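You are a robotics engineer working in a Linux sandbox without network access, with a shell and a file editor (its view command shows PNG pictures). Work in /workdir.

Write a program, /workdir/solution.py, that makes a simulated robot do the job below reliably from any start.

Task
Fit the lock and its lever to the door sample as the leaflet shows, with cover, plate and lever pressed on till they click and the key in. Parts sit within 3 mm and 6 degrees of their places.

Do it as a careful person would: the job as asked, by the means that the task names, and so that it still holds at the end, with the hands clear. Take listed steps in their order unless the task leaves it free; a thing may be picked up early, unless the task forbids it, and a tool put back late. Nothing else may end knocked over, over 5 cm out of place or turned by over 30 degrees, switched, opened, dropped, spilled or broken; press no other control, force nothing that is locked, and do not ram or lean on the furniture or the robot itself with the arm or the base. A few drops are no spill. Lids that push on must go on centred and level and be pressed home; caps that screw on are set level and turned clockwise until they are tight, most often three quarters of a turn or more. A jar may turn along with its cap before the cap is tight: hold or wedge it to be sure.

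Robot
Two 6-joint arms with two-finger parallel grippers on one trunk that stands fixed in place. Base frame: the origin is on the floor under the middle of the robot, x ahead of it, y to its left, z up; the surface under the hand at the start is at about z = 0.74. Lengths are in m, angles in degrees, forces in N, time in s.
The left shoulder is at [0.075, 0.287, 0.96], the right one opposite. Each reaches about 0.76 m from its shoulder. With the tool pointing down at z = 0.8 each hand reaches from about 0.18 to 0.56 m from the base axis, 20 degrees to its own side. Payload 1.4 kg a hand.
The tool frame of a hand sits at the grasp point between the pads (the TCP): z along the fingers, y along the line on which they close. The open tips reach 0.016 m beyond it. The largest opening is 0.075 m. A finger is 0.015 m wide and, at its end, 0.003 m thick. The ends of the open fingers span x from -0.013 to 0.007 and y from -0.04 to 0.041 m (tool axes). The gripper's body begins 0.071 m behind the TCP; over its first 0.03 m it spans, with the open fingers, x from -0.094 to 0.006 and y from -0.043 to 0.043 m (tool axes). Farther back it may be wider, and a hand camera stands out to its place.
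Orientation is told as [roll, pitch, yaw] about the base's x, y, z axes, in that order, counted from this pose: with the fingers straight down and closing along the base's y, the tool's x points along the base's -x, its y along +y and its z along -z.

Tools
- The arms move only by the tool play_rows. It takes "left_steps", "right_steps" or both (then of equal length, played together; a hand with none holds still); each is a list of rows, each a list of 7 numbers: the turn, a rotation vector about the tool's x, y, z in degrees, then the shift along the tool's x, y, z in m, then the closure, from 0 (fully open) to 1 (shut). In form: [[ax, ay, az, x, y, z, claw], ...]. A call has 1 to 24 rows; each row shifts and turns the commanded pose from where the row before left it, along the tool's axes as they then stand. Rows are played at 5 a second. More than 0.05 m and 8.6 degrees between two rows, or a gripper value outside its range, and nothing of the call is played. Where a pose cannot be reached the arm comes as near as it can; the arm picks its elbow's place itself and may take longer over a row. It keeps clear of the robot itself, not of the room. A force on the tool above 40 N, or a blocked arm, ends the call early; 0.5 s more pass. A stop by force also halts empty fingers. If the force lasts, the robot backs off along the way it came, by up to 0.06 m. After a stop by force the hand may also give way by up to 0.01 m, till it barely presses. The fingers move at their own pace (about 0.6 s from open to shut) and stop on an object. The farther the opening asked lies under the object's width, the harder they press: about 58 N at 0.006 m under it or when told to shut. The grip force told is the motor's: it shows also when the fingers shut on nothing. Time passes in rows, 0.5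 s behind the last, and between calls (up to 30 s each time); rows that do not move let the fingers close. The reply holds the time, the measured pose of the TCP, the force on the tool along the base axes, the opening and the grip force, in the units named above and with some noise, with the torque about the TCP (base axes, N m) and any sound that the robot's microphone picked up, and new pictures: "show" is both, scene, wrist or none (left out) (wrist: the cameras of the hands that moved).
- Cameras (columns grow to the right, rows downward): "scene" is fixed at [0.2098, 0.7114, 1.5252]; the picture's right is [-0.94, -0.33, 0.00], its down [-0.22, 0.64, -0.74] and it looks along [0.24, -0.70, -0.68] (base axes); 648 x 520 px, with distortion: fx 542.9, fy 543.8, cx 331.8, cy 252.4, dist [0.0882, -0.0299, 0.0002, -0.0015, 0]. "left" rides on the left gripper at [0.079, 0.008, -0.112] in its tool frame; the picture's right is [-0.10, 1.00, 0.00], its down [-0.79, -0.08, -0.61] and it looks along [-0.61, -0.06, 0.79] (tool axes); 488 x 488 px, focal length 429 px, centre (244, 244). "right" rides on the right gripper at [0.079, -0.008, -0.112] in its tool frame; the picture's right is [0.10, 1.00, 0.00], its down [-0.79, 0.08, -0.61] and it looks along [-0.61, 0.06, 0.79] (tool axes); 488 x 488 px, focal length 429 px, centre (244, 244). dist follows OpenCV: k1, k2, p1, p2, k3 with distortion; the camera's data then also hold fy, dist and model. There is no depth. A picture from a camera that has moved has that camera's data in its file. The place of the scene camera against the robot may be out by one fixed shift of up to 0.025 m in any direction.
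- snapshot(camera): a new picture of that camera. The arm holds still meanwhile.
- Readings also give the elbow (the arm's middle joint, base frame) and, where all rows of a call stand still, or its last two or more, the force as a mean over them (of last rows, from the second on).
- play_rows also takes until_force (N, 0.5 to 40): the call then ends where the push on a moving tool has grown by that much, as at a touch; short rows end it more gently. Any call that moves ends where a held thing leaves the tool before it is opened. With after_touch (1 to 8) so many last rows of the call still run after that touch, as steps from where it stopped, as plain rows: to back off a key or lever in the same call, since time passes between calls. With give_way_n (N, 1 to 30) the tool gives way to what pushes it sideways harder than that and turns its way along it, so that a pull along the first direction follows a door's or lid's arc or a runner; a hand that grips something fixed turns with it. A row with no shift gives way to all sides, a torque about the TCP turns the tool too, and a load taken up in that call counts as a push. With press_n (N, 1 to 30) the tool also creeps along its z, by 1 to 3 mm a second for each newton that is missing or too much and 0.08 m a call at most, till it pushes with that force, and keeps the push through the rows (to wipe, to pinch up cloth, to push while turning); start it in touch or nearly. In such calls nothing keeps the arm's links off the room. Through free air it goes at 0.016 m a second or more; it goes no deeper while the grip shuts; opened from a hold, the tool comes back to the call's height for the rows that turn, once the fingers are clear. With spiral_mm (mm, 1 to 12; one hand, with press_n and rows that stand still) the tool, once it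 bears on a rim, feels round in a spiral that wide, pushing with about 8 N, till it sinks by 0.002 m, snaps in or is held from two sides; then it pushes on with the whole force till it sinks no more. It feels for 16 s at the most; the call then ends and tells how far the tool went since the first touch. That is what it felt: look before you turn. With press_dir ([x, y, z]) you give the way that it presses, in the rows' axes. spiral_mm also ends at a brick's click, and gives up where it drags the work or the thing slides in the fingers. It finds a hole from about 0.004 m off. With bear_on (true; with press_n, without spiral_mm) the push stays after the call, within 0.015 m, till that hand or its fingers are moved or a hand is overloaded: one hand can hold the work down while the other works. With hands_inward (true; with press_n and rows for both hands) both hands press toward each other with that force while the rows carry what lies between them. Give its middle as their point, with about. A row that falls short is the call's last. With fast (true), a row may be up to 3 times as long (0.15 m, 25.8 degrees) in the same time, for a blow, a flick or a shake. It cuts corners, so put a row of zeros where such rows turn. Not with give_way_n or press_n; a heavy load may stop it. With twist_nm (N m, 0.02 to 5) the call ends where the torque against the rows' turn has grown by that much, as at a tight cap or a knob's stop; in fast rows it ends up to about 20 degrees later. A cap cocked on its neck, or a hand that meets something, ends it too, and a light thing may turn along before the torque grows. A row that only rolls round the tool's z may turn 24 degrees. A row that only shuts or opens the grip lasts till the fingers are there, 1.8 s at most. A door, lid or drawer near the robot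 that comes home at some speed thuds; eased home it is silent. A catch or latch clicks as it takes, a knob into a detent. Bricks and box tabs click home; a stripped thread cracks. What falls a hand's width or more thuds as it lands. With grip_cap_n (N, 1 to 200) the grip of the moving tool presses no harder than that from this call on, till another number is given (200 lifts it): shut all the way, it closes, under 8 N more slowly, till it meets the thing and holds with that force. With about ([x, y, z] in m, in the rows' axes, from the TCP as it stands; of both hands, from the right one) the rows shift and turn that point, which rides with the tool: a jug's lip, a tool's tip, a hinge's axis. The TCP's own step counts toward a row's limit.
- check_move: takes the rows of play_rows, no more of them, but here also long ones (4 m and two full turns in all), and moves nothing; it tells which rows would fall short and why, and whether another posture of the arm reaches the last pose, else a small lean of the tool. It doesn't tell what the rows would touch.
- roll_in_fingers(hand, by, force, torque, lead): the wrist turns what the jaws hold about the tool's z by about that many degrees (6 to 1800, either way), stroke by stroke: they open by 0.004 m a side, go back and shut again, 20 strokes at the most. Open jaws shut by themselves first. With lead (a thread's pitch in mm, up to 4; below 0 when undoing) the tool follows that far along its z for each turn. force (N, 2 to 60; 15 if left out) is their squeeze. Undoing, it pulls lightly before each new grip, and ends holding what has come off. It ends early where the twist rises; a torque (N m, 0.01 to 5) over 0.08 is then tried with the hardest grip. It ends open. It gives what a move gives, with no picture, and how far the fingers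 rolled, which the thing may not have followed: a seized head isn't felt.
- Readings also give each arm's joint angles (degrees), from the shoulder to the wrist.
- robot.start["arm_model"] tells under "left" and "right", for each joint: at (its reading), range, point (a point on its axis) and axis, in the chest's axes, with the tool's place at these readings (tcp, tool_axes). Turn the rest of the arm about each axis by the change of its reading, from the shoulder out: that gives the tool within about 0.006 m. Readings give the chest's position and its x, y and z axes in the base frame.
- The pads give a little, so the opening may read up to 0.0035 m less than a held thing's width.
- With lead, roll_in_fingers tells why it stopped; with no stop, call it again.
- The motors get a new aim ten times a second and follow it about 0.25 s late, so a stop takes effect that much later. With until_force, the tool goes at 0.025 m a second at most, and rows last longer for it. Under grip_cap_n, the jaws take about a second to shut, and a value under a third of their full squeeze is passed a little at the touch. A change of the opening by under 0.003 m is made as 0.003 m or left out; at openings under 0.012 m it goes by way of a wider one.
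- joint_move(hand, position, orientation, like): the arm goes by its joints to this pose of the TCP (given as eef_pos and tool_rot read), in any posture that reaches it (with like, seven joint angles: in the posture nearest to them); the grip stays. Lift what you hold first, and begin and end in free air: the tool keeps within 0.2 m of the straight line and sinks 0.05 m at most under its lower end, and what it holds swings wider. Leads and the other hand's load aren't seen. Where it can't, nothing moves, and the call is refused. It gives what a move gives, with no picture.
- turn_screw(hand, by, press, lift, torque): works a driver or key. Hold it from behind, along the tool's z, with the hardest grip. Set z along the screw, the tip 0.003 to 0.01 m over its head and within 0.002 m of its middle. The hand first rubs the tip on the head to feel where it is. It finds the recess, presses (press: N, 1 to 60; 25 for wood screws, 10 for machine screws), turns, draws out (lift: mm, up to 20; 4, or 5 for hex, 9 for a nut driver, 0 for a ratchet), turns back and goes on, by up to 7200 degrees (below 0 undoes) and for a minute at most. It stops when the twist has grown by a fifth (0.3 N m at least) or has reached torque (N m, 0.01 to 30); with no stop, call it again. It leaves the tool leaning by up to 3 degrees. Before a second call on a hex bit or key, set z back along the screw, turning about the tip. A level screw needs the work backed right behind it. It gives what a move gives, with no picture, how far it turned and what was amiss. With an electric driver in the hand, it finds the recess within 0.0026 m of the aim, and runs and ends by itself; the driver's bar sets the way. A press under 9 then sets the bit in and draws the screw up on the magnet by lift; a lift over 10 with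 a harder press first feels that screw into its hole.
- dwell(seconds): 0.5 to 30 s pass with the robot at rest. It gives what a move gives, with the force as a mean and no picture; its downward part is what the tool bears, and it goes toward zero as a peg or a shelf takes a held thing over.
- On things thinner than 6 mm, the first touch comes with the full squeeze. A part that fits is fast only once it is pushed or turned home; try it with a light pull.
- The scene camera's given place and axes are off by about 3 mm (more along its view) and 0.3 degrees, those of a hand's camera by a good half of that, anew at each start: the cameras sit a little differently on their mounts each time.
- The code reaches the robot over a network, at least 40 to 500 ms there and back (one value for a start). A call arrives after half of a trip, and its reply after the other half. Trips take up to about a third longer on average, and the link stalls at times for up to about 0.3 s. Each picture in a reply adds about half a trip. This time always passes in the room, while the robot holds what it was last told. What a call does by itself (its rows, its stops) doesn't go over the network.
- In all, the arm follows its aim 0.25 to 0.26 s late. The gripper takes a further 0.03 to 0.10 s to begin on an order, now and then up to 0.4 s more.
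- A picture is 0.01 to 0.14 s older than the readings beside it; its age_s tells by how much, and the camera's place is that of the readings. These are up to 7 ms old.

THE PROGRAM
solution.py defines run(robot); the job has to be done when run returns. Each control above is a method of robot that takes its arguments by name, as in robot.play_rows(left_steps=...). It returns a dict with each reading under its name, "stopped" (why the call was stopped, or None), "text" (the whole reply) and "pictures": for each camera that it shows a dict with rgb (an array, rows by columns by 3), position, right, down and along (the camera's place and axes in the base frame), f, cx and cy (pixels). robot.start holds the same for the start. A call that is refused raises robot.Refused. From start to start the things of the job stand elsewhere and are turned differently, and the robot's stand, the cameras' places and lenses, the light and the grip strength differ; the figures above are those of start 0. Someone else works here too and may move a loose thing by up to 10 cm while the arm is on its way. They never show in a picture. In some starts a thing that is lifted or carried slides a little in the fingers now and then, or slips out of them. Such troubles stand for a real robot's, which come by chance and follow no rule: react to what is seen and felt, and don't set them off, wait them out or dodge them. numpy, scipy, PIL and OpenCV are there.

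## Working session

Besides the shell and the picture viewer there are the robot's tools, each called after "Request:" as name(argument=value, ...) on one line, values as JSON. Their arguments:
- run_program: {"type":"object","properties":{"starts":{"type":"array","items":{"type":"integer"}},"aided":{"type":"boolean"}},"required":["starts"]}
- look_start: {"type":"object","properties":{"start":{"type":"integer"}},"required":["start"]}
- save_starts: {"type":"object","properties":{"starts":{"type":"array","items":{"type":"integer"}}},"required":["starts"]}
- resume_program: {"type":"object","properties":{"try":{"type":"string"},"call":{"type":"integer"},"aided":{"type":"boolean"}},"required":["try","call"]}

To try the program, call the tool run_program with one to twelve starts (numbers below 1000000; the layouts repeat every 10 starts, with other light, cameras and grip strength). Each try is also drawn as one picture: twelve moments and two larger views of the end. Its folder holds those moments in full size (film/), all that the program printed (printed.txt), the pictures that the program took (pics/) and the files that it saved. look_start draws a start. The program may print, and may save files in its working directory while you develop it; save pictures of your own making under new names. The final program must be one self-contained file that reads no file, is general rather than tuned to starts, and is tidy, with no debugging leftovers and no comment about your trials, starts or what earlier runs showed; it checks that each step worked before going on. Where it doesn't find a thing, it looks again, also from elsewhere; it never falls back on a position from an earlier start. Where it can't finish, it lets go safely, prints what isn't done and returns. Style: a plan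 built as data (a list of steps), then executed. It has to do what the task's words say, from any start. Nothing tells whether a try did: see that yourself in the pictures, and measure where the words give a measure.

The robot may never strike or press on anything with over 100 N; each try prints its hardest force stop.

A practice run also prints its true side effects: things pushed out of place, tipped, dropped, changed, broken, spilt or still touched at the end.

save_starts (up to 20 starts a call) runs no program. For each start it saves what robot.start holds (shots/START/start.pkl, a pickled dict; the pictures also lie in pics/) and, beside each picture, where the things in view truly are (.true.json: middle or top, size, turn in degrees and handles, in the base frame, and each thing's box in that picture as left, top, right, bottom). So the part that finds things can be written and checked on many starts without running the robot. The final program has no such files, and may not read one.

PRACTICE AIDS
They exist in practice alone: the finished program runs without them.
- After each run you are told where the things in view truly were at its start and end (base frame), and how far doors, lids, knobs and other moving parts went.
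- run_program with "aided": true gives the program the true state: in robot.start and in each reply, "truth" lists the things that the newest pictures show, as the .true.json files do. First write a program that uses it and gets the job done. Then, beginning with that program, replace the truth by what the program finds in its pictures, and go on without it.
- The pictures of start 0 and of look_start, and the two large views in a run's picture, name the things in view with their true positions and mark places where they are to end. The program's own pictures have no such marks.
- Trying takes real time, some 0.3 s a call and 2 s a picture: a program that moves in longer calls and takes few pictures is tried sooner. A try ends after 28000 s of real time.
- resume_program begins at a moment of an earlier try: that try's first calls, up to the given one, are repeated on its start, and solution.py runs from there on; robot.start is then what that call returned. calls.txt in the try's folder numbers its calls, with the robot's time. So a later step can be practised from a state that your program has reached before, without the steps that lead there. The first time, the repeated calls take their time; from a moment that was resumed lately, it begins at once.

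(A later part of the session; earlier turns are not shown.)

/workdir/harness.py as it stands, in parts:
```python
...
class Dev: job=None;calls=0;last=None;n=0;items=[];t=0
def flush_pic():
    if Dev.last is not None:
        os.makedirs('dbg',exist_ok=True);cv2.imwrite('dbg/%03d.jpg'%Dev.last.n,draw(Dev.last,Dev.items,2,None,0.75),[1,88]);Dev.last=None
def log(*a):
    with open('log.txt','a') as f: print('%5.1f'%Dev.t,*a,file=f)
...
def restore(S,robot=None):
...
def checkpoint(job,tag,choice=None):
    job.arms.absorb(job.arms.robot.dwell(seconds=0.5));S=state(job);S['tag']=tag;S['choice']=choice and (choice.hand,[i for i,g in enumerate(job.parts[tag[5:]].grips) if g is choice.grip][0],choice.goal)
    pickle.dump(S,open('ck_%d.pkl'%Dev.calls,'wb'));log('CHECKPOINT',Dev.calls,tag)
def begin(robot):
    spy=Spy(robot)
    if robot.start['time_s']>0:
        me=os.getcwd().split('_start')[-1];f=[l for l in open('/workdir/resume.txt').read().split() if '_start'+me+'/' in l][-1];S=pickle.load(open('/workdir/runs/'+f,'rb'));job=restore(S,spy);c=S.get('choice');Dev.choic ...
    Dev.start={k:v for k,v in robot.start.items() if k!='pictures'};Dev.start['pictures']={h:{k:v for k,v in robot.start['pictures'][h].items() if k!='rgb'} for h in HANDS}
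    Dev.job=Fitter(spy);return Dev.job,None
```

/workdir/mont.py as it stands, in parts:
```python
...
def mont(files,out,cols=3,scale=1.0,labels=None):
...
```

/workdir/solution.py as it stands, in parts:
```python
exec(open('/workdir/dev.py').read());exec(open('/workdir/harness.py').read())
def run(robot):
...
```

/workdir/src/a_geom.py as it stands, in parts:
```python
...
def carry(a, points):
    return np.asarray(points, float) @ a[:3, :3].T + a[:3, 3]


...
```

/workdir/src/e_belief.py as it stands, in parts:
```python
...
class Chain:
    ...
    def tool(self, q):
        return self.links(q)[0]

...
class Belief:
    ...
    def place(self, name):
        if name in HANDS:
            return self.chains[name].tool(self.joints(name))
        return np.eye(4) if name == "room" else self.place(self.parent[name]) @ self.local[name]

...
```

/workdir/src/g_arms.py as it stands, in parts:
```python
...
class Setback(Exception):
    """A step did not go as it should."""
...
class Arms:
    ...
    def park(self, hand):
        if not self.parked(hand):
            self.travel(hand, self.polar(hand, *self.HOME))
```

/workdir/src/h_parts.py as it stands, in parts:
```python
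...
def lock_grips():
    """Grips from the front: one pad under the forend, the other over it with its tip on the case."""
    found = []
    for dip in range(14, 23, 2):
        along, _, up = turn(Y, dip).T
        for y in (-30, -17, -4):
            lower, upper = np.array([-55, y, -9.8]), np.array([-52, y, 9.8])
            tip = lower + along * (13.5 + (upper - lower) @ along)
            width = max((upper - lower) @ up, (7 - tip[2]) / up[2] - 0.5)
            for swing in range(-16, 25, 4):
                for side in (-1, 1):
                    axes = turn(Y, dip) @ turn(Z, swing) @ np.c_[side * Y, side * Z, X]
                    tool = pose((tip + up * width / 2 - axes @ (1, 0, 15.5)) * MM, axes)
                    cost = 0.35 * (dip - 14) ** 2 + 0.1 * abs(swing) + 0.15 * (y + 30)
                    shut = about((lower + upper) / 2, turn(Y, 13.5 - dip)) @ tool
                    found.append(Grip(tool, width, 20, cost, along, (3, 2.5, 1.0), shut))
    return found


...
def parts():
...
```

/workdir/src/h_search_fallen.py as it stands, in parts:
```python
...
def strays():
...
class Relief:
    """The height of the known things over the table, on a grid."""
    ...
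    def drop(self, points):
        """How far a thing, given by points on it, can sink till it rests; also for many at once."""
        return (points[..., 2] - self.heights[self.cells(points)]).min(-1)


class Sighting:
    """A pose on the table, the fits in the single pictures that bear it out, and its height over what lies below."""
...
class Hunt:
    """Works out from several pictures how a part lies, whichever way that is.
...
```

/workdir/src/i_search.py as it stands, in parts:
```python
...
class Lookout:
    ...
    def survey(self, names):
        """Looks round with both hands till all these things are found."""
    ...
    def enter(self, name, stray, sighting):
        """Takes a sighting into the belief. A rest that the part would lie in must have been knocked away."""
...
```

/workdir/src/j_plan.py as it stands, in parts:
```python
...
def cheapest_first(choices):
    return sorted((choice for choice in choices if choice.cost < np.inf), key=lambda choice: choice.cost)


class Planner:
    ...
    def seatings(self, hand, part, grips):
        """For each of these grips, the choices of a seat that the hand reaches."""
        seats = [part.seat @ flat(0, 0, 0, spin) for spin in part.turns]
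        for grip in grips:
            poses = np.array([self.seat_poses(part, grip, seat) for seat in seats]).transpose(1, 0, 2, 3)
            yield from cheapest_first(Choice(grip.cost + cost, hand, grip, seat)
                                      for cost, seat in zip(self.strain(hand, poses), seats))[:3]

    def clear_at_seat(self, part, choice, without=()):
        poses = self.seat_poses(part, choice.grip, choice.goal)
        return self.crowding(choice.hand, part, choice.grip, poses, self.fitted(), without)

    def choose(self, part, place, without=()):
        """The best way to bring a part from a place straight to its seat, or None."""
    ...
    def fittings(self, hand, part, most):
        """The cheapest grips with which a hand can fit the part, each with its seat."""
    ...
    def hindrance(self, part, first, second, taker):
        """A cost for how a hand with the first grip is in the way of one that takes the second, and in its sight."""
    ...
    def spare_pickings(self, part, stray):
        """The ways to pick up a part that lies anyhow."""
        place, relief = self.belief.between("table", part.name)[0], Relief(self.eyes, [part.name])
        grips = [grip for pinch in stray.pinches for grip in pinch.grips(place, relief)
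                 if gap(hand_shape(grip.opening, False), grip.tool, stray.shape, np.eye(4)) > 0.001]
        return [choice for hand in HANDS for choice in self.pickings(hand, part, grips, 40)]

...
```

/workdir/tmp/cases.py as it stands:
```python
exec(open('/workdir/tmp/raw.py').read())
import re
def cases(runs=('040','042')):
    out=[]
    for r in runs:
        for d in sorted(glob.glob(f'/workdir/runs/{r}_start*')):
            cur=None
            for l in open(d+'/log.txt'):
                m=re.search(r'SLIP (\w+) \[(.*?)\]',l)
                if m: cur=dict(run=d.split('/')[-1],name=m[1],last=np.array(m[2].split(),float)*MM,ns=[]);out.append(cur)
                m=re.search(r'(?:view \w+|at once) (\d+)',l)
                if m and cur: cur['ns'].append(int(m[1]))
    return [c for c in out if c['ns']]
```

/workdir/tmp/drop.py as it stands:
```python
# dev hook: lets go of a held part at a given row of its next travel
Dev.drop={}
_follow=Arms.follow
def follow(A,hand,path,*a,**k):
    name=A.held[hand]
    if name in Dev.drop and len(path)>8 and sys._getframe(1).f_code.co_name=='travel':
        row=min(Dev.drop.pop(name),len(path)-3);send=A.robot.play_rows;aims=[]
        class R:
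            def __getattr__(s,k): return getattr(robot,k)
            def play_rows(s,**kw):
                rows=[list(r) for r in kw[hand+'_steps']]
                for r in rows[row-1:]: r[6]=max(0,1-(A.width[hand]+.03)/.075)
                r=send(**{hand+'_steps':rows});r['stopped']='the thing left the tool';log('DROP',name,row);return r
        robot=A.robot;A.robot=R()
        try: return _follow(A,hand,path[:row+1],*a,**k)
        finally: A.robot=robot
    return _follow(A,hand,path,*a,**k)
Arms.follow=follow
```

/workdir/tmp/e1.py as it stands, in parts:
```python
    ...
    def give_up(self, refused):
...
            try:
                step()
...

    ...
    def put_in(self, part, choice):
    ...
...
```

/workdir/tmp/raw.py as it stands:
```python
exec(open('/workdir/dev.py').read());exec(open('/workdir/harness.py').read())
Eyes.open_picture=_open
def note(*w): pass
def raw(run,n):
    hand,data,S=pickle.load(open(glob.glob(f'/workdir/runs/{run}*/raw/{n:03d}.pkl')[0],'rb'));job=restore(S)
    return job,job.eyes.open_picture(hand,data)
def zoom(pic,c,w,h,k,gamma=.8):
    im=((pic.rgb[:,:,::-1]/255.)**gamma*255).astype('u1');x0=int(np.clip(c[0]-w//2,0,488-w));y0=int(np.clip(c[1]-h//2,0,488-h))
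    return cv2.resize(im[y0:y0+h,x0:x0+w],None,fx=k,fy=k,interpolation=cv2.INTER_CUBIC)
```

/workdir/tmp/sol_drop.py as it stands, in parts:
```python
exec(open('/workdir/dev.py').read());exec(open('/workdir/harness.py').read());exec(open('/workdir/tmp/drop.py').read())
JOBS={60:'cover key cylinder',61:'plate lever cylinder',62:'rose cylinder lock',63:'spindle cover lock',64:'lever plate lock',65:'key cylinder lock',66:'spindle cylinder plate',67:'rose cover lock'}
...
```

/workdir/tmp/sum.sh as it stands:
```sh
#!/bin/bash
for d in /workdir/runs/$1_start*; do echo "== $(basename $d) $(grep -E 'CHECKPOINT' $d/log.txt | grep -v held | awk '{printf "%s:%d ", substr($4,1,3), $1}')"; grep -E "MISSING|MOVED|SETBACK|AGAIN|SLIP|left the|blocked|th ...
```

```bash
            options += [Choice(400 * fall + abs(y), hand, grip, flat(x, y, fall - low, yaw) @ lying)
                        for (x, y), yaw in product(self.SPOTS, range(0, 360, 30))]
        for option in options:
            option.cost += self.strain(hand, [table @ shifted(option.goal, height * Z) @ grip.tool for height in (0, 0.04)])
        for option in cheapest_first(options):
            obstacles = arms.obstacles(hand, ["rest"] if option is options[0] and part.name == "lock" else ())
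            if arms.room(self.bodies(hand, part, grip, table @ option.goal @ grip.tool), obstacles, False) > 0.012:
                return option
        return None
E
cat > tmp/e1.py <<'E'
exec(open('/workdir/tmp/ed.py').read())
s=open('/workdir/src/k_job.py').read()
a=s.index('class Fitter:');b=s.index('    # -- taking and letting go')
s=s[:a]+'''class Fitter:
    ATTEMPTS = 7

    def __init__(self, robot):
        self.eyes = Eyes(robot.start)
        self.arms = Arms(robot, self.eyes)
        self.lookout = Lookout(self.arms)
        self.planner = Planner(self.arms)
        self.belief = self.eyes.belief
        self.parts, self.strays = parts(), strays()
        self.grips, self.busy, self.missed = {}, None, set()

    def survey(self, *names):
        self.withdraw()
        self.lookout.survey(names)

    def withdraw(self):
        for hand in HANDS:
            self.arms.park(hand)

    def give_up(self, refused):
        """Lays down what is held and draws the hands back, as far as that can be done."""
        for step in (self.free_hands, self.withdraw):
            try:
                step()
            except (Setback, refused) as trouble:
                print("Also: %s." % trouble)

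    def fit(self, name):
        """Fetches a part and fits it. After a setback the part is searched for, and the step is begun again."""
        part, trouble = self.parts[name], None
        for _ in range(self.ATTEMPTS):
            try:
                if trouble:
                    self.recover(trouble)
                if self.belief.parent[name] != "door":
                    choice = self.fetch(part)
                    mark("held " + name, choice)
                    self.put_in(part, choice)
                return
            except Hopeless:
                raise
            except Setback as setback:
                note("TROUBLE", setback)
                trouble = setback
        raise trouble

    def fetch(self, part):
        """Gets a part into a hand that can fit it. If need be, it or things in its way are stood elsewhere first."""
        planner, self.busy = self.planner, part.name
        for _ in range(4):
            place = self.belief.place(part.name)
            others = [name for name in planner.loose() if name != part.name]
            choice, unhindered = planner.choose(part, place), planner.choose(part, place, others)
            if choice and choice.cost < unhindered.cost + 12:
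                break
            avoid = planner.swept(part, unhindered) if unhindered else []
            name = min(others, key=lambda key: self.arms.room(avoid, planner.placed([key]), False)) if avoid else part.name
            detour = name in planner.loose() and planner.detour(self.parts[name], avoid)
            if not detour:
                break
            self.stand_elsewhere(self.parts[name], detour)
            choice = None
        if choice:
            self.take(part, choice)
            return choice
        relay = planner.relay(part, planner.spare_pickings(part, self.strays[part.name]))
        if not relay:
            raise Hopeless("no hand can bring the %s to its place" % part.name)
        self.take(part, relay[0])
        return self.hand_over(part, relay[0].hand)

    def put_in(self, part, choice):
        if part.name == "lock":
            self.slide_lock_in(choice.hand)
            self.let_go(choice.hand, "door")
            self.push_lock_home(choice.hand, choice.grip)
        else:
            self.fit_from_above(part, choice.hand, choice.goal)
            self.let_go(choice.hand, "door")
            self.check_seat(part, choice)

    # -- after a setback

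    def free_hands(self):
        """Draws empty hands back from their work, and lays down what a hand holds."""
        arms = self.arms
        for hand in HANDS:
            if not arms.held[hand] and not arms.parked(hand):
                arms.draw_back(hand, 0.03)
                arms.rise(hand, 0.02)
        for hand, name in list(arms.held.items()):
            if name:
                arms.park(partner(hand))
                choice = self.planner.resting_place(self.parts[name], self.strays[name], hand, self.actual_grip(hand))
                if not choice:
                    raise Hopeless("there is no room to lay down the " + name)
                self.set_down(self.parts[name], choice)

    def homes(self, part):
        """The poses in the holes of other things into which a part may have fallen back."""
        found = [("door", part.seat @ flat(0, 0, 0, spin)) for spin in part.turns[:1] if not part.snap and part.name != "lock"]
        if part.name in ON_HOLDER:
            found.append(("holder", pose(np.array(ON_HOLDER[part.name][1]) * MM, turn(Y, ON_HOLDER[part.name][2]))))
        return found

    def recover(self, trouble):
        """Frees the hands and finds the part that they were busy with, which may have been set elsewhere or fallen."""
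        name, lookout = self.busy, self.lookout
        self.free_hands()
        if isinstance(trouble, Moved):
            return
        if isinstance(trouble, Missing) and name not in self.missed | lookout.strayed:
            self.missed.add(name)
            if self.belief.parent[name] == "holder":
                return lookout.find_again("holder") or lookout.survey(["holder"])
            if lookout.find_again(name):
                return
        lookout.hunt(name, self.strays[name], self.homes(self.parts[name]))
        mark("found " + name)

'''+s[b:]
a=s.index('    def take(self, part, choice):');b=s.index('    def pull_out(')
s=s[:a]+'''    def actual_grip(self, hand):
        """The hand's grip as the part now sits in it."""
        grip = copy(self.grips[hand])
        grip.tool = grip.shut = inv(self.belief.local[self.arms.held[hand]])
        return grip

    def grasp(self, part, choice):
        """Brings the fingers round a part by sight and shuts them."""
        arms, belief, name, hand, grip = self.arms, self.belief, part.name, choice.hand, choice.grip
        note("TAKE", name, hand, choice.cost, grip.tool[:3, 2] * 10, grip.width)

        def aim(back=0.0, far=0.0):
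            tool = belief.place(name) @ shifted(grip.tool, -back * grip.way) @ pose(-far * Z)
            return arms.within_reach(hand, tool, 10 if back else 0)

        def watch():
            self.lookout.confirm(hand, name)
            distance, angle = apart(planned, belief.place(name))
            if distance > 0.02 or angle > 12:
                raise Moved("the %s has moved" % name)
        self.busy, planned = name, belief.place(name)
        far = [view for view in ((0.04, 0.06), (0.05, 0.035), (0.065, 0)) if arms.admits(hand, aim(*view), also=arms.other_arm(hand))]
        for view in far[:1] + [(0.028, 0)]:
            arms.claw[hand] = 0.0 if view in far else max(0, 1 - grip.opening / arms.OPEN)
            arms.travel(hand, aim(*view))
            watch()
        arms.glide(hand, aim(0.016), 0.006)
        if grip.opening - grip.width < 0.01:
            self.settle(hand, aim(0.016), grip.tolerance)
            watch()
        arms.glide(hand, aim(0.005), 0.006)
        self.settle(hand, aim(), 1.5 * grip.tolerance)
        watch()
        self.settle(hand, aim(), grip.tolerance)
        arms.idle_bias[hand] = arms.bias[hand]
        if grip.touch:
            arms.glide(hand, aim(-0.001), rows=4, force=-1.5 * arms.up(), point=0.015 * Z)
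        off = six_of(inv(grip.tool) @ belief.between(name, hand)[0]) * (1, 0, 1, 1, 1, 1)
        width = arms.fingers(hand, 0)[hand + "_gripper_width"]
        note("closed", width / MM, grip.width / MM, off)
        if not max(grip.width - 0.006, 0.4 * grip.width) < width < grip.width + 0.004:
            arms.fingers(hand, grip.opening)
            raise Missing("the fingers did not close on the %s" % name)
        belief.put(name, hand, inv(grip.shut @ nudge(off)), spread(0.5, 0.8))
        self.eyes.shapes[name], self.grips[hand] = self.strays[name].shape, grip
        arms.held[hand], arms.width[hand] = name, width
        arms.weight[hand] = part.weight, carry(belief.local[name], part.middle)

    def take(self, part, choice):
        arms, belief, hand = self.arms, self.belief, choice.hand
        stands_in_holder = belief.parent[part.name] == "holder"
        on_seat = np.linalg.norm((belief.between("door", part.name)[0] - part.seat)[:2, 3]) < 0.008
        arms.park(partner(hand))
        self.grasp(part, choice)
        if stands_in_holder:
            self.pull_out(part, hand)
        else:
            lift = part.standoff if on_seat else part.lift
            arms.glide(hand, shifted(belief.place(hand), (lift + 0.008) * arms.up()), 0.006)
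        self.check_hold(part, hand)

    def check_hold(self, part, hand):
        """Feels and looks how a part sits in the fingers that now bear it alone."""
        self.arms.weigh(hand, self.arms.weight[hand][1])
        self.belief.loosen(part.name, self.in_fingers(hand, 1.8, 2.5))
        self.look_at_load(hand)
        note("in hand", six_of(inv(self.grips[hand].tool) @ self.belief.between(part.name, hand)[0]), self.arms.weight[hand][0])

    def hand_over(self, part, giver):
        """Passes a part to the other hand, which takes it so that it can be fitted. Gives that hand's choice."""
        arms, taker = self.arms, partner(giver)
        for _ in range(3):
            relay = self.planner.relay(part, [Choice(0, giver, self.actual_grip(giver))])
            if not relay:
                break
            arms.travel(giver, relay[0].goal @ relay[0].grip.tool)
            self.look_at_load(giver)
            if apart(relay[0].grip.tool, self.actual_grip(giver).tool)[1] < 4:
                self.grasp(part, relay[1])
                arms.glide(taker, self.belief.place(taker), rows=3, free=False)
                self.let_go(giver, taker)
                arms.draw_back(giver, 0.06)
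                arms.park(giver)
                self.check_hold(part, taker)
                return relay[1]
        raise Setback("the %s cannot be passed to the other hand" % part.name)

'''+s[b:]
a=s.index('    def let_go(');b=s.index('    # -- the lock')
s=s[:a]+'''    def let_go(self, hand, parent):
        """Leaves what a hand holds to a parent: eases the arm, opens the fingers and draws them back."""
        arms, belief, grip = self.arms, self.belief, self.grips[hand]
        way = belief.place(arms.held[hand])[:3, :3] @ grip.way
        arms.release(hand, parent)
        arms.glide(hand, belief.place(hand), rows=4, free=False)
        arms.fingers(hand, grip.opening)
        arms.reach(hand, arms.within_reach(hand, shifted(belief.place(hand), -0.032 * way)), 0.006)

    def set_down(self, part, choice):
        arms, belief, hand, name = self.arms, self.belief, choice.hand, part.name

        def aim(height):
            return belief.place("table") @ shifted(choice.goal, height * Z) @ inv(belief.local[name])
        arms.travel(hand, aim(0.02))
        self.look_at_load(hand)
        self.settle(hand, aim(0.008), 0.002)
        arms.glide(hand, aim(-0.002), 0.002, force=-(2 + part.weight) * Z, point=carry(belief.local[name], part.middle))
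        self.let_go(hand, "table")

    def stand_elsewhere(self, part, choice):
        self.take(part, choice)
        self.set_down(part, choice)
        place = self.belief.local[part.name]
        resting = flat(*place[:2, 3], 0, yaw_of(place)) @ self.eyes.kinds[part.name].resting
        self.belief.put(part.name, "table", resting, spread((3, 3, 0.4), (0.1, 0.1, 3)))
        self.lookout.confirm(choice.hand, part.name)

'''+s[b:]
open('/workdir/src/k_job.py','w').write(s)
sub('k_job.py',('raise Setback("the lock does not go home")','raise Hopeless("the lock does not go home")'),
('def feel_in(self, part, hand, seat):','def feel_in(self, part, hand, seat, play):'),
('twist = part.twists * min(0.4 * (stalls - 1), 3.5) * np.sin(1.9 * stalls)','twist = part.twists * play * min((stalls - 1) / 9, 1) * np.sin(1.9 * stalls)'),
('''        for aside in ((0, 0), (0, 0), (-1.2, 0), (1.2, 0), (0, 1.2), (0, -1.2)):
''','''        for *aside, play in ((0, 0, 3.5), (0, 0, 6), (-1.2, 0, 9), (1.2, 0, 9), (0, 1.2, 12), (0, -1.2, 12)):
'''),('self.feel_in(part, hand, aim) and','self.feel_in(part, hand, aim, play) and'))
sub('/workdir/harness.py',("'kinds','shapes','reply','planner')","'kinds','shapes','reply','planner','strays')"),
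("if k in job.parts and job.belief.parent[k] not in('table','holder'):","if k in job.parts and (job.belief.parent[k] not in('table','holder') or k in job.lookout.strayed):"),
("job.__dict__.update(S['j'])\n","job.__dict__.update(S['j'])\n    if isinstance(job.busy,tuple): job.busy=job.busy[1]\n    job.grips={h:(lambda g:(g.__dict__.update(d),g)[1])(Grip.__new__(Grip)) for h,d in job.grips.items()}\n"),
("j=plain(job),","j=dict(plain(job),grips={h:g.__dict__ for h,g in job.grips.items()}),"))
E
python tmp/e1.py && cat > tmp/plan2.py <<'E'
exec(open('/workdir/tmp/cases.py').read())
C=cases()
def lean(T): return np.degrees(np.arccos(-T[2,2]))
for i in map(int,sys.argv[1:]):
    c=C[i];job,p=raw(c['run'],c['ns'][-1]);name=c['name'];part=job.parts[name];stray=job.strays[name]
    P=pickle.load(open('/workdir/tmp/%s%d.pkl'%('true' if i==15 else 'found',i),'rb'))
    job.eyes.shapes.pop(name,None)
    afl=min((Relief(job.eyes,w).drop(carry(P,stray.shape.cloud)) for w in ((),Hunt.LIGHT)),key=abs)
    job.lookout.enter(name,stray,Sighting(P,afloat=afl));pl=job.planner;place=job.belief.place(name);t=time.time()
    ch=pl.choose(part,place);head='%d %s %s up%s '%(i,name,(carry(P,stray.shape.middle)*1000).round(),P[2,:3].round(1))
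    if ch: print(head,'DIRECT',ch.hand,'%.1f'%ch.cost,'%.0fs'%(time.time()-t));continue
    d=name in pl.loose() and pl.detour(part)
    if d: print(head,'DETOUR',d.hand,'%.1f'%d.cost,'%.0fs'%(time.time()-t));continue
    F=pl.spare_pickings(part,stray);t1=time.time();R=pl.relay(part,F)
    if not R: print(head,'NONE',len(F),'%.0f+%.0fs'%(t1-t,time.time()-t1));continue
    a,b=R;print(head,len(F),'RELAY',a.hand[0],'%.1f'%a.cost,'w%.0f'%(a.grip.width*1e3),'lean %.0f'%lean(place@a.grip.tool),'touch'*a.grip.touch,'meet',(carry(a.goal,stray.shape.middle)*1000).round(),'z',(a.goal@a.grip.tool)[:3,2].round(1),(a.goal@b.grip.tool)[:3,2].round(1),'%.0f+%.0fs'%(t1-t,time.time()-t1),flush=True)
E
export OMP_NUM_THREADS=1; (python tmp/plan2.py 0 1 2 3 4 5 6 7 9 10 11 12 13 > tmp/h0.txt 2>&1 &  python tmp/plan2.py $(seq 14 26) > tmp/h1.txt 2>&1; wait); cat tmp/h0.txt tmp/h1.txt
```

```text
0 cover [412. 181.   4.] up[-0. -0.  1.]  DIRECT left 12.9 1s
1 key [ 502. -395.   17.] up[-0.9 -0.  -0.5]  18 RELAY r 36.1 w9 lean 29  meet [350. -70. 870.] z [-0.3  0.8 -0.6] [ 0.7 -0.3 -0.7] 0+0s
2 cylinder [ 244. -193.    6.] up[1.  0.2 0. ]  29 RELAY r 36.6 w33 lean 15 touch meet [420.   0. 870.] z [ 0.   0.9 -0.5] [ 0.2 -0.9 -0.3] 0+0s
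3 lever [ 592. -388.   26.] up[-0.3 -0.9  0.1]  40 RELAY r 32.3 w19 lean 21  meet [420.   0. 870.] z [ 0.3  0.8 -0.5] [ 0.6 -0.1 -0.8] 1+0s
4 cylinder [ 259. -209.    8.] up[ 1.   0.2 -0. ]  50 RELAY l 35.0 w33 lean 31 touch meet [350.  70. 870.] z [ 0.1 -0.4 -0.9] [ 0.2  0.6 -0.8] 0+0s
5 rose [ 454. -285.    9.] up[-0.  0. -1.]  17 RELAY r 32.9 w50 lean 10 touch meet [420.   0. 870.] z [ 0.4  0.8 -0.5] [-0.2 -0.9 -0.4] 1+3s
6 cylinder [ 700. -546.    8.] up[-1.   0.2  0. ]  NONE 0 0+0s
7 lock [467. 132.  33.] up[-0.  0.  1.]  DIRECT left 15.2 1s
9 cover [460. 196.   5.] up[-0. -0.  1.]  DIRECT left 12.6 0s
10 lock [548. 208.  22.] up[-0.1 -0.1 -1. ]  10 RELAY l 43.1 w19 lean 37  meet [420.  70. 940.] z [-0.1 -0.8 -0.6] [ 0.9  0.3 -0.4] 0+2s
11 plate [382. 222.   3.] up[0. 0. 1.]  DIRECT right 15.4 0s
12 lock [538. 200.  33.] up[-0.1 -0.   1. ]  DIRECT left 16.9 1s
13 key [ 576. -431.   33.] up[-1.  0. -0.]  13 RELAY r 37.9 w9 lean 40 touch meet [420.   0. 870.] z [ 0.3  0.9 -0.4] [ 0.4 -0.8 -0.4] 0+0s
14 cylinder [ 387. -387.   33.] up[ 0. -0.  1.]  DIRECT right 13.9 0s
15 lock [714. 233.  35.] up[ 0.5 -0.1  0.9]  NONE 0 0+0s
16 spindle [ 422. -278.    3.] up[-1.  0. -0.]  16 RELAY r 29.2 w8 lean 1 touch meet [350.  70. 870.] z [ 0.   1.  -0.3] [ 0.1 -0.8 -0.5] 0+1s
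17 cylinder [ 586. -256.    7.] up[ 1.   0.2 -0. ]  NONE 0 0+0s
18 plate [400. -28.   4.] up[0. 0. 1.]  DIRECT right 12.0 0s
19 rose [ 518. -201.   76.] up[-0.  -0.4  0.9]  DIRECT right 12.1 0s
20 cover [427. -54.   5.] up[0. 0. 1.]  DIRECT right 11.9 1s
21 lock [615. 263.   9.] up[-0.1 -0.  -1. ]  NONE 11 0+0s
22 lock [550. 237.  16.] up[-0.1 -0.1 -1. ]  24 RELAY l 37.8 w19 lean 5  meet [420.  70. 870.] z [ 0.2 -0.5 -0.8] [ 0.3  0.9 -0.2] 0+0s
23 cylinder [ 637. -355.   33.] up[-0. -0.  1.]  DIRECT right 19.8 0s
24 lever [ 716. -361.    9.] up[0. 1. 0.]  2 RELAY r 46.0 w19 lean 41  meet [420.   0. 870.] z [-0.   0.6 -0.8] [ 0.7  0.2 -0.7] 0+0s
25 plate [321.  62.   4.] up[ 0. -0.  1.]  DIRECT right 12.5 0s
26 lock [427. 206.  31.] up[-0.  0.  1.]  DIRECT left 33.7 0s
```

```bash
cd /workdir && cat > tmp/plan3.py <<'E'
exec(open('/workdir/tmp/cases.py').read())
C=cases()
def lean(T): return np.degrees(np.arccos(-T[2,2]))
def load(i):
    c=C[i];job,p=raw(c['run'],c['ns'][-1]);name=c['name'];part=job.parts[name];stray=job.strays[name]
    P=pickle.load(open('/workdir/tmp/found%d.pkl'%i,'rb'))
    job.eyes.shapes.pop(name,None)
    afl=min((Relief(job.eyes,w).drop(carry(P,stray.shape.cloud)) for w in ((),Hunt.LIGHT)),key=abs)
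    job.lookout.enter(name,stray,Sighting(P,afloat=afl));return job,part,stray,P
if __name__=='__main__':
  job,part,stray,P=load(21);pl=job.planner
  F=pl.spare_pickings(part,stray)
  S=pl.fittings('right',part,200);print(len(S),[(round(s.cost),round(s.grip.tool[1,3]*1e3),int(s.grip.tool[1,0]>0)) for s in S[::4]])
  for f in F: print(f.hand,round(f.cost),f.grip.width,f.grip.tool[:3,0].round(1),f.grip.tool[:3,2].round(1),[k for k,s in enumerate(S) if pl.hindrance(part,f.grip,s.grip,'right')<np.inf][:8])
  job,part,stray,P=load(17);print(P, job.belief.local['holder'],job.belief.local['door'])
  H=[];c=C[17]
  for n in c['ns']: H.append(raw(c['run'],n)[1].rgb[:,:,::-1])
  mont.mont(H,'tmp/m.png',4,.8)
E
python tmp/plan3.py
```

```text
0 []
left 9 0.0193 [0. 1. 0.] [0. 0. 1.] []
left 9 0.0193 [ 0.  -1.   0.2] [0.  0.2 1. ] []
left 9 0.0193 [ 0.   1.  -0.2] [0.  0.2 1. ] []
left 9 0.0193 [0.  1.  0.2] [ 0.  -0.2  1. ] []
left 9 0.0193 [ 0.  -0.9  0.3] [0.  0.3 0.9] []
left 10 0.0193 [ 0.  -0.9  0.5] [0.  0.5 0.9] []
left 10 0.0193 [ 0.   0.9 -0.3] [0.  0.3 0.9] []
left 11 0.0193 [ 0. -1.  0.] [0. 0. 1.] []
left 12 0.0193 [ 0.  -0.8  0.6] [0.  0.6 0.8] []
left 12 0.0193 [0.  0.9 0.3] [ 0.  -0.3  0.9] []
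left 17 0.0193 [ 0.  -0.6  0.8] [0.  0.8 0.6] []
[[ 0.13 -0.66  0.74  0.61]
 [ 0.14 -0.73 -0.68 -0.28]
 [ 0.98  0.19 -0.01  0.01]
 [ 0.    0.    0.    1.  ]] [[ 0.88 -0.48  0.    0.36]
 [ 0.48  0.88  0.   -0.42]
 [-0.   -0.    1.    0.03]
 [ 0.    0.    0.    1.  ]] [[ 1.   -0.01 -0.    0.53]
 [ 0.01  1.   -0.   -0.02]
 [ 0.    0.    1.    0.07]
 [ 0.    0.    0.    1.  ]]
```

View /workdir/tmp/m.png

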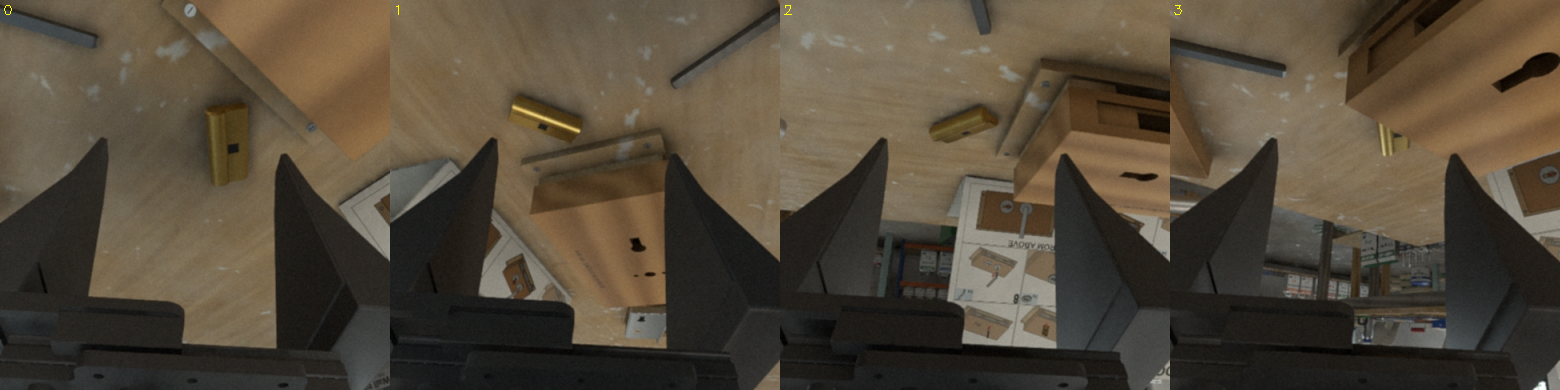

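```bash
cd /workdir && cat > tmp/plan4.py <<'E'
exec(open('/workdir/tmp/plan3.py').read().split('if __name__')[0])
for d in sorted(glob.glob('/workdir/runs/042_start*'))[:10]:
    f=sorted(glob.glob(d+'/ck_*.pkl'),key=lambda f:int(f.split('_')[-1][:-4]))[0]
    job=restore(pickle.load(open(f,'rb')));pl=job.planner;part=job.parts['lock'];out=[]
    for h in HANDS:
        S=cheapest_first(pl.seatings(h,part,part.grips))
        out.append((h[0],len(S),*[sum(pl.clear_at_seat(part,s,w)<np.inf for s in S[::3]) for w in ((),('cylinder',),('cylinder','plate','cover'),('cylinder','plate','cover','holder',*ON_HOLDER))]))
    print(d[-2:],out,{k:tuple((job.belief.local[k][:2,3]*1e3).round().astype(int).tolist()) for k in ('door','lock','cylinder','plate','cover','holder')})
E
python tmp/plan4.py | sed 's/np.int64//g'
```

```text
72 [('l', 150, (25), (25), (25), (25)), ('r', 130, (2), (2), (2), (2))] {'door': (530, -61), 'lock': (463, 240), 'cylinder': (692, -494), 'plate': (354, -64), 'cover': (561, 217), 'holder': (453, -429)}
73 [('l', 175, (24), (24), (24), (24)), ('r', 140, (3), (3), (3), (3))] {'door': (518, -20), 'lock': (618, 251), 'cylinder': (592, -226), 'plate': (334, -99), 'cover': (444, 282), 'holder': (473, -352)}
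74 [('l', 210, (70), (70), (70), (70)), ('r', 160, (45), (45), (45), (45))] {'door': (562, -31), 'lock': (535, 262), 'cylinder': (642, -352), 'plate': (382, 226), 'cover': (389, 370), 'holder': (400, -386)}
75 [('l', 190, (29), (29), (29), (29)), ('r', 160, (5), (5), (5), (5))] {'door': (527, -19), 'lock': (675, 253), 'cylinder': (386, -401), 'plate': (360, 95), 'cover': (460, 176), 'holder': (562, -426)}
76 [('l', 180, (27), (27), (27), (27)), ('r', 155, (4), (4), (4), (4))] {'door': (529, -20), 'lock': (614, 316), 'cylinder': (565, -255), 'plate': (292, -10), 'cover': (387, 173), 'holder': (364, -416)}
77 [('l', 140, (16), (16), (16), (16)), ('r', 90, 0, 0, 0, 0)] {'door': (521, -69), 'lock': (616, 255), 'cylinder': (335, -333), 'plate': (437, 179), 'cover': (402, -76), 'holder': (490, -374)}
78 [('l', 235, 0, (79), (79), (79)), ('r', 255, (3), (85), (85), (85))] {'door': (576, 27), 'lock': (615, 345), 'cylinder': (393, 5), 'plate': (399, 70), 'cover': (463, 436), 'holder': (433, -295)}
79 [('l', 188, (29), (29), (29), (29)), ('r', 115, (3), (3), (3), (3))] {'door': (525, -35), 'lock': (629, 320), 'cylinder': (451, -289), 'plate': (357, -2), 'cover': (344, 139), 'holder': (444, -428)}
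80 [('l', 200, (19), (19), (19), (19)), ('r', 160, (4), (4), (4), (4))] {'door': (528, -24), 'lock': (584, 330), 'cylinder': (279, -303), 'plate': (378, 17), 'cover': (424, 178), 'holder': (597, -334)}
81 [('l', 190, (27), (27), (27), (27)), ('r', 160, (4), (4), (4), (4))] {'door': (531, -24), 'lock': (626, 319), 'cylinder': (262, -303), 'plate': (376, 244), 'cover': (340, -6), 'holder': (502, -418)}
```

```bash
cd /workdir && sed -i 's/for swing in range(-16, 25, 4):/for swing in range(-32, 33, 4):/' src/h_parts.py && cat > tmp/plan4.py <<'E'
exec(open('/workdir/tmp/plan3.py').read().split('if __name__')[0])
for d in sorted(glob.glob('/workdir/runs/042_start*'))[:10]:
    f=sorted(glob.glob(d+'/ck_*.pkl'),key=lambda f:int(f.split('_')[-1][:-4]))[0]
    job=restore(pickle.load(open(f,'rb')));pl=job.planner;part=job.parts['lock'];out=[]
    for h in HANDS:
        S=pl.fittings(h,part,300)
        desc=lambda s:(round(float(s.cost)),round(np.degrees(np.arcsin(-s.grip.tool[2,2]))),round(np.degrees(np.arcsin(s.grip.tool[1,2]))),int(s.grip.tool[1,0]>0))
        out.append((h[0],len(S),[desc(s) for s in S[:9:3]]))
    ch=pl.choose(part,job.belief.place('lock'))
    print(d[-2:],out,ch and desc(ch))
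E
python tmp/plan4.py | sed 's/np.int64//g'
```

```text
72 [('l', 90, [(6, 14, 0, 1), (7, 16, 0, 1), (8, 14, 0, 1)]), ('r', 64, [(9, 13, -20, 0), (10, 15, -20, 0), (11, 15, -24, 0)])] (34, 20, 12, 1)
73 [('l', 60, [(7, 14, 8, 1), (9, 14, 8, 1), (10, 14, 12, 1)]), ('r', 65, [(7, 13, -20, 0), (9, 13, -20, 0), (11, 15, -20, 0)])] (26, 18, 8, 1)
74 [('l', 286, [(4, 14, 0, 1), (5, 14, -8, 1), (6, 14, 12, 1)]), ('r', 196, [(5, 14, -4, 0), (6, 14, 0, 0), (7, 16, -8, 0)])] (28, 18, 8, 1)
75 [('l', 80, [(6, 14, 8, 1), (7, 16, 8, 1), (8, 16, 12, 1)]), ('r', 51, [(9, 13, -16, 0), (11, 13, -24, 0), (13, 15, -24, 0)])] (24, 18, 4, 1)
76 [('l', 80, [(6, 14, 8, 1), (7, 16, 8, 1), (8, 16, 12, 1)]), ('r', 75, [(8, 13, -20, 0), (10, 13, -24, 0), (10, 13, -20, 0)])] (26, 18, 4, 1)
77 [('l', 50, [(7, 14, 4, 1), (9, 16, 8, 1), (11, 16, 8, 1)]), ('r', 60, [(11, 13, -20, 0), (13, 13, -24, 0), (13, 12, -28, 0)])] (34, 18, 4, 1)
78 [('l', 0, []), ('r', 27, [(13, 13, -16, 0), (16, 15, -20, 0), (17, 16, -12, 0)])] None
79 [('l', 65, [(6, 14, 8, 1), (8, 13, 16, 1), (8, 14, 12, 1)]), ('r', 65, [(10, 13, -16, 0), (12, 13, -16, 0), (13, 15, -16, 0)])] (23, 18, 8, 1)
80 [('l', 80, [(6, 14, 8, 1), (7, 16, 8, 1), (8, 16, 12, 1)]), ('r', 39, [(15, 13, -16, 0), (17, 15, -20, 0), (18, 13, -24, 0)])] (31, 20, 8, 1)
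81 [('l', 81, [(6, 14, 4, 1), (7, 16, 4, 1), (8, 14, 8, 1)]), ('r', 81, [(8, 13, -16, 0), (10, 13, -20, 0), (11, 15, -20, 0)])] (20, 16, 4, 1)
```

```bash
cd /workdir && sed -i 's/for swing in range(-32, 33, 4):/for swing in range(-28, 29, 4):/' src/h_parts.py && cat > tmp/sol_dev.py <<'E'
exec(open('/workdir/dev.py').read());exec(open('/workdir/harness.py').read());exec(open('/workdir/tmp/drop.py').read())
exec(open('/workdir/tmp/drops.py').read())
def run(robot):
  job,tag=begin(robot);A=job.arms;B=job.belief
  names=list(job.parts);me=int(os.getcwd().split('_start')[-1]);Dev.drop=dict(DROPS.get(me,{})) if tag is None or globals().get('AGAIN') else {}
  try:
   if tag is None:
    job.survey("holder","lock","cylinder","plate","cover");checkpoint(job,'survey');tag='survey'
   kind,_,name=tag.partition(' ')
   if kind=='held': job.put_in(job.parts[name],Dev.choice);checkpoint(job,name);first=names.index(name)+1
   elif kind=='slip': job.busy=name;job.recover(Setback());first=names.index(name)
   elif kind=='found': first=names.index(name)
   else: first=names.index(tag)+1 if tag in names else 0
   for name in names[first:names.index(LAST.get(me,'key'))+1]:
    job.fit(name);checkpoint(job,name)
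   for h in HANDS: A.park(h)
   log('DONE')
  except Setback as e: log('SETBACK',e);job.give_up(robot.Refused)
  finally: flush_pic()
E
cat > tmp/drops.py <<'E'
DROPS={60:dict(spindle=5,key=6),61:dict(rose=6,cylinder=8),62:dict(lock=8,lever=6)}
LAST={72:'cylinder',82:'cylinder',74:'spindle',43:'spindle',46:'spindle'}
E
sed -i 's/"MISSING|MOVED|SETBACK|AGAIN|SLIP|left the|blocked|thud|DONE|FOUND|PLAN|excess \[1-9\]"/"TROUBLE|SETBACK|AGAIN|DROP|blocked|DONE|HUNT|RAKE|excess [1-9]"/; s/| grep -v held/| grep -v -e held -e found/' tmp/sum.sh; cp tmp/sol_dev.py solution.py
```

```text
(no output)
```

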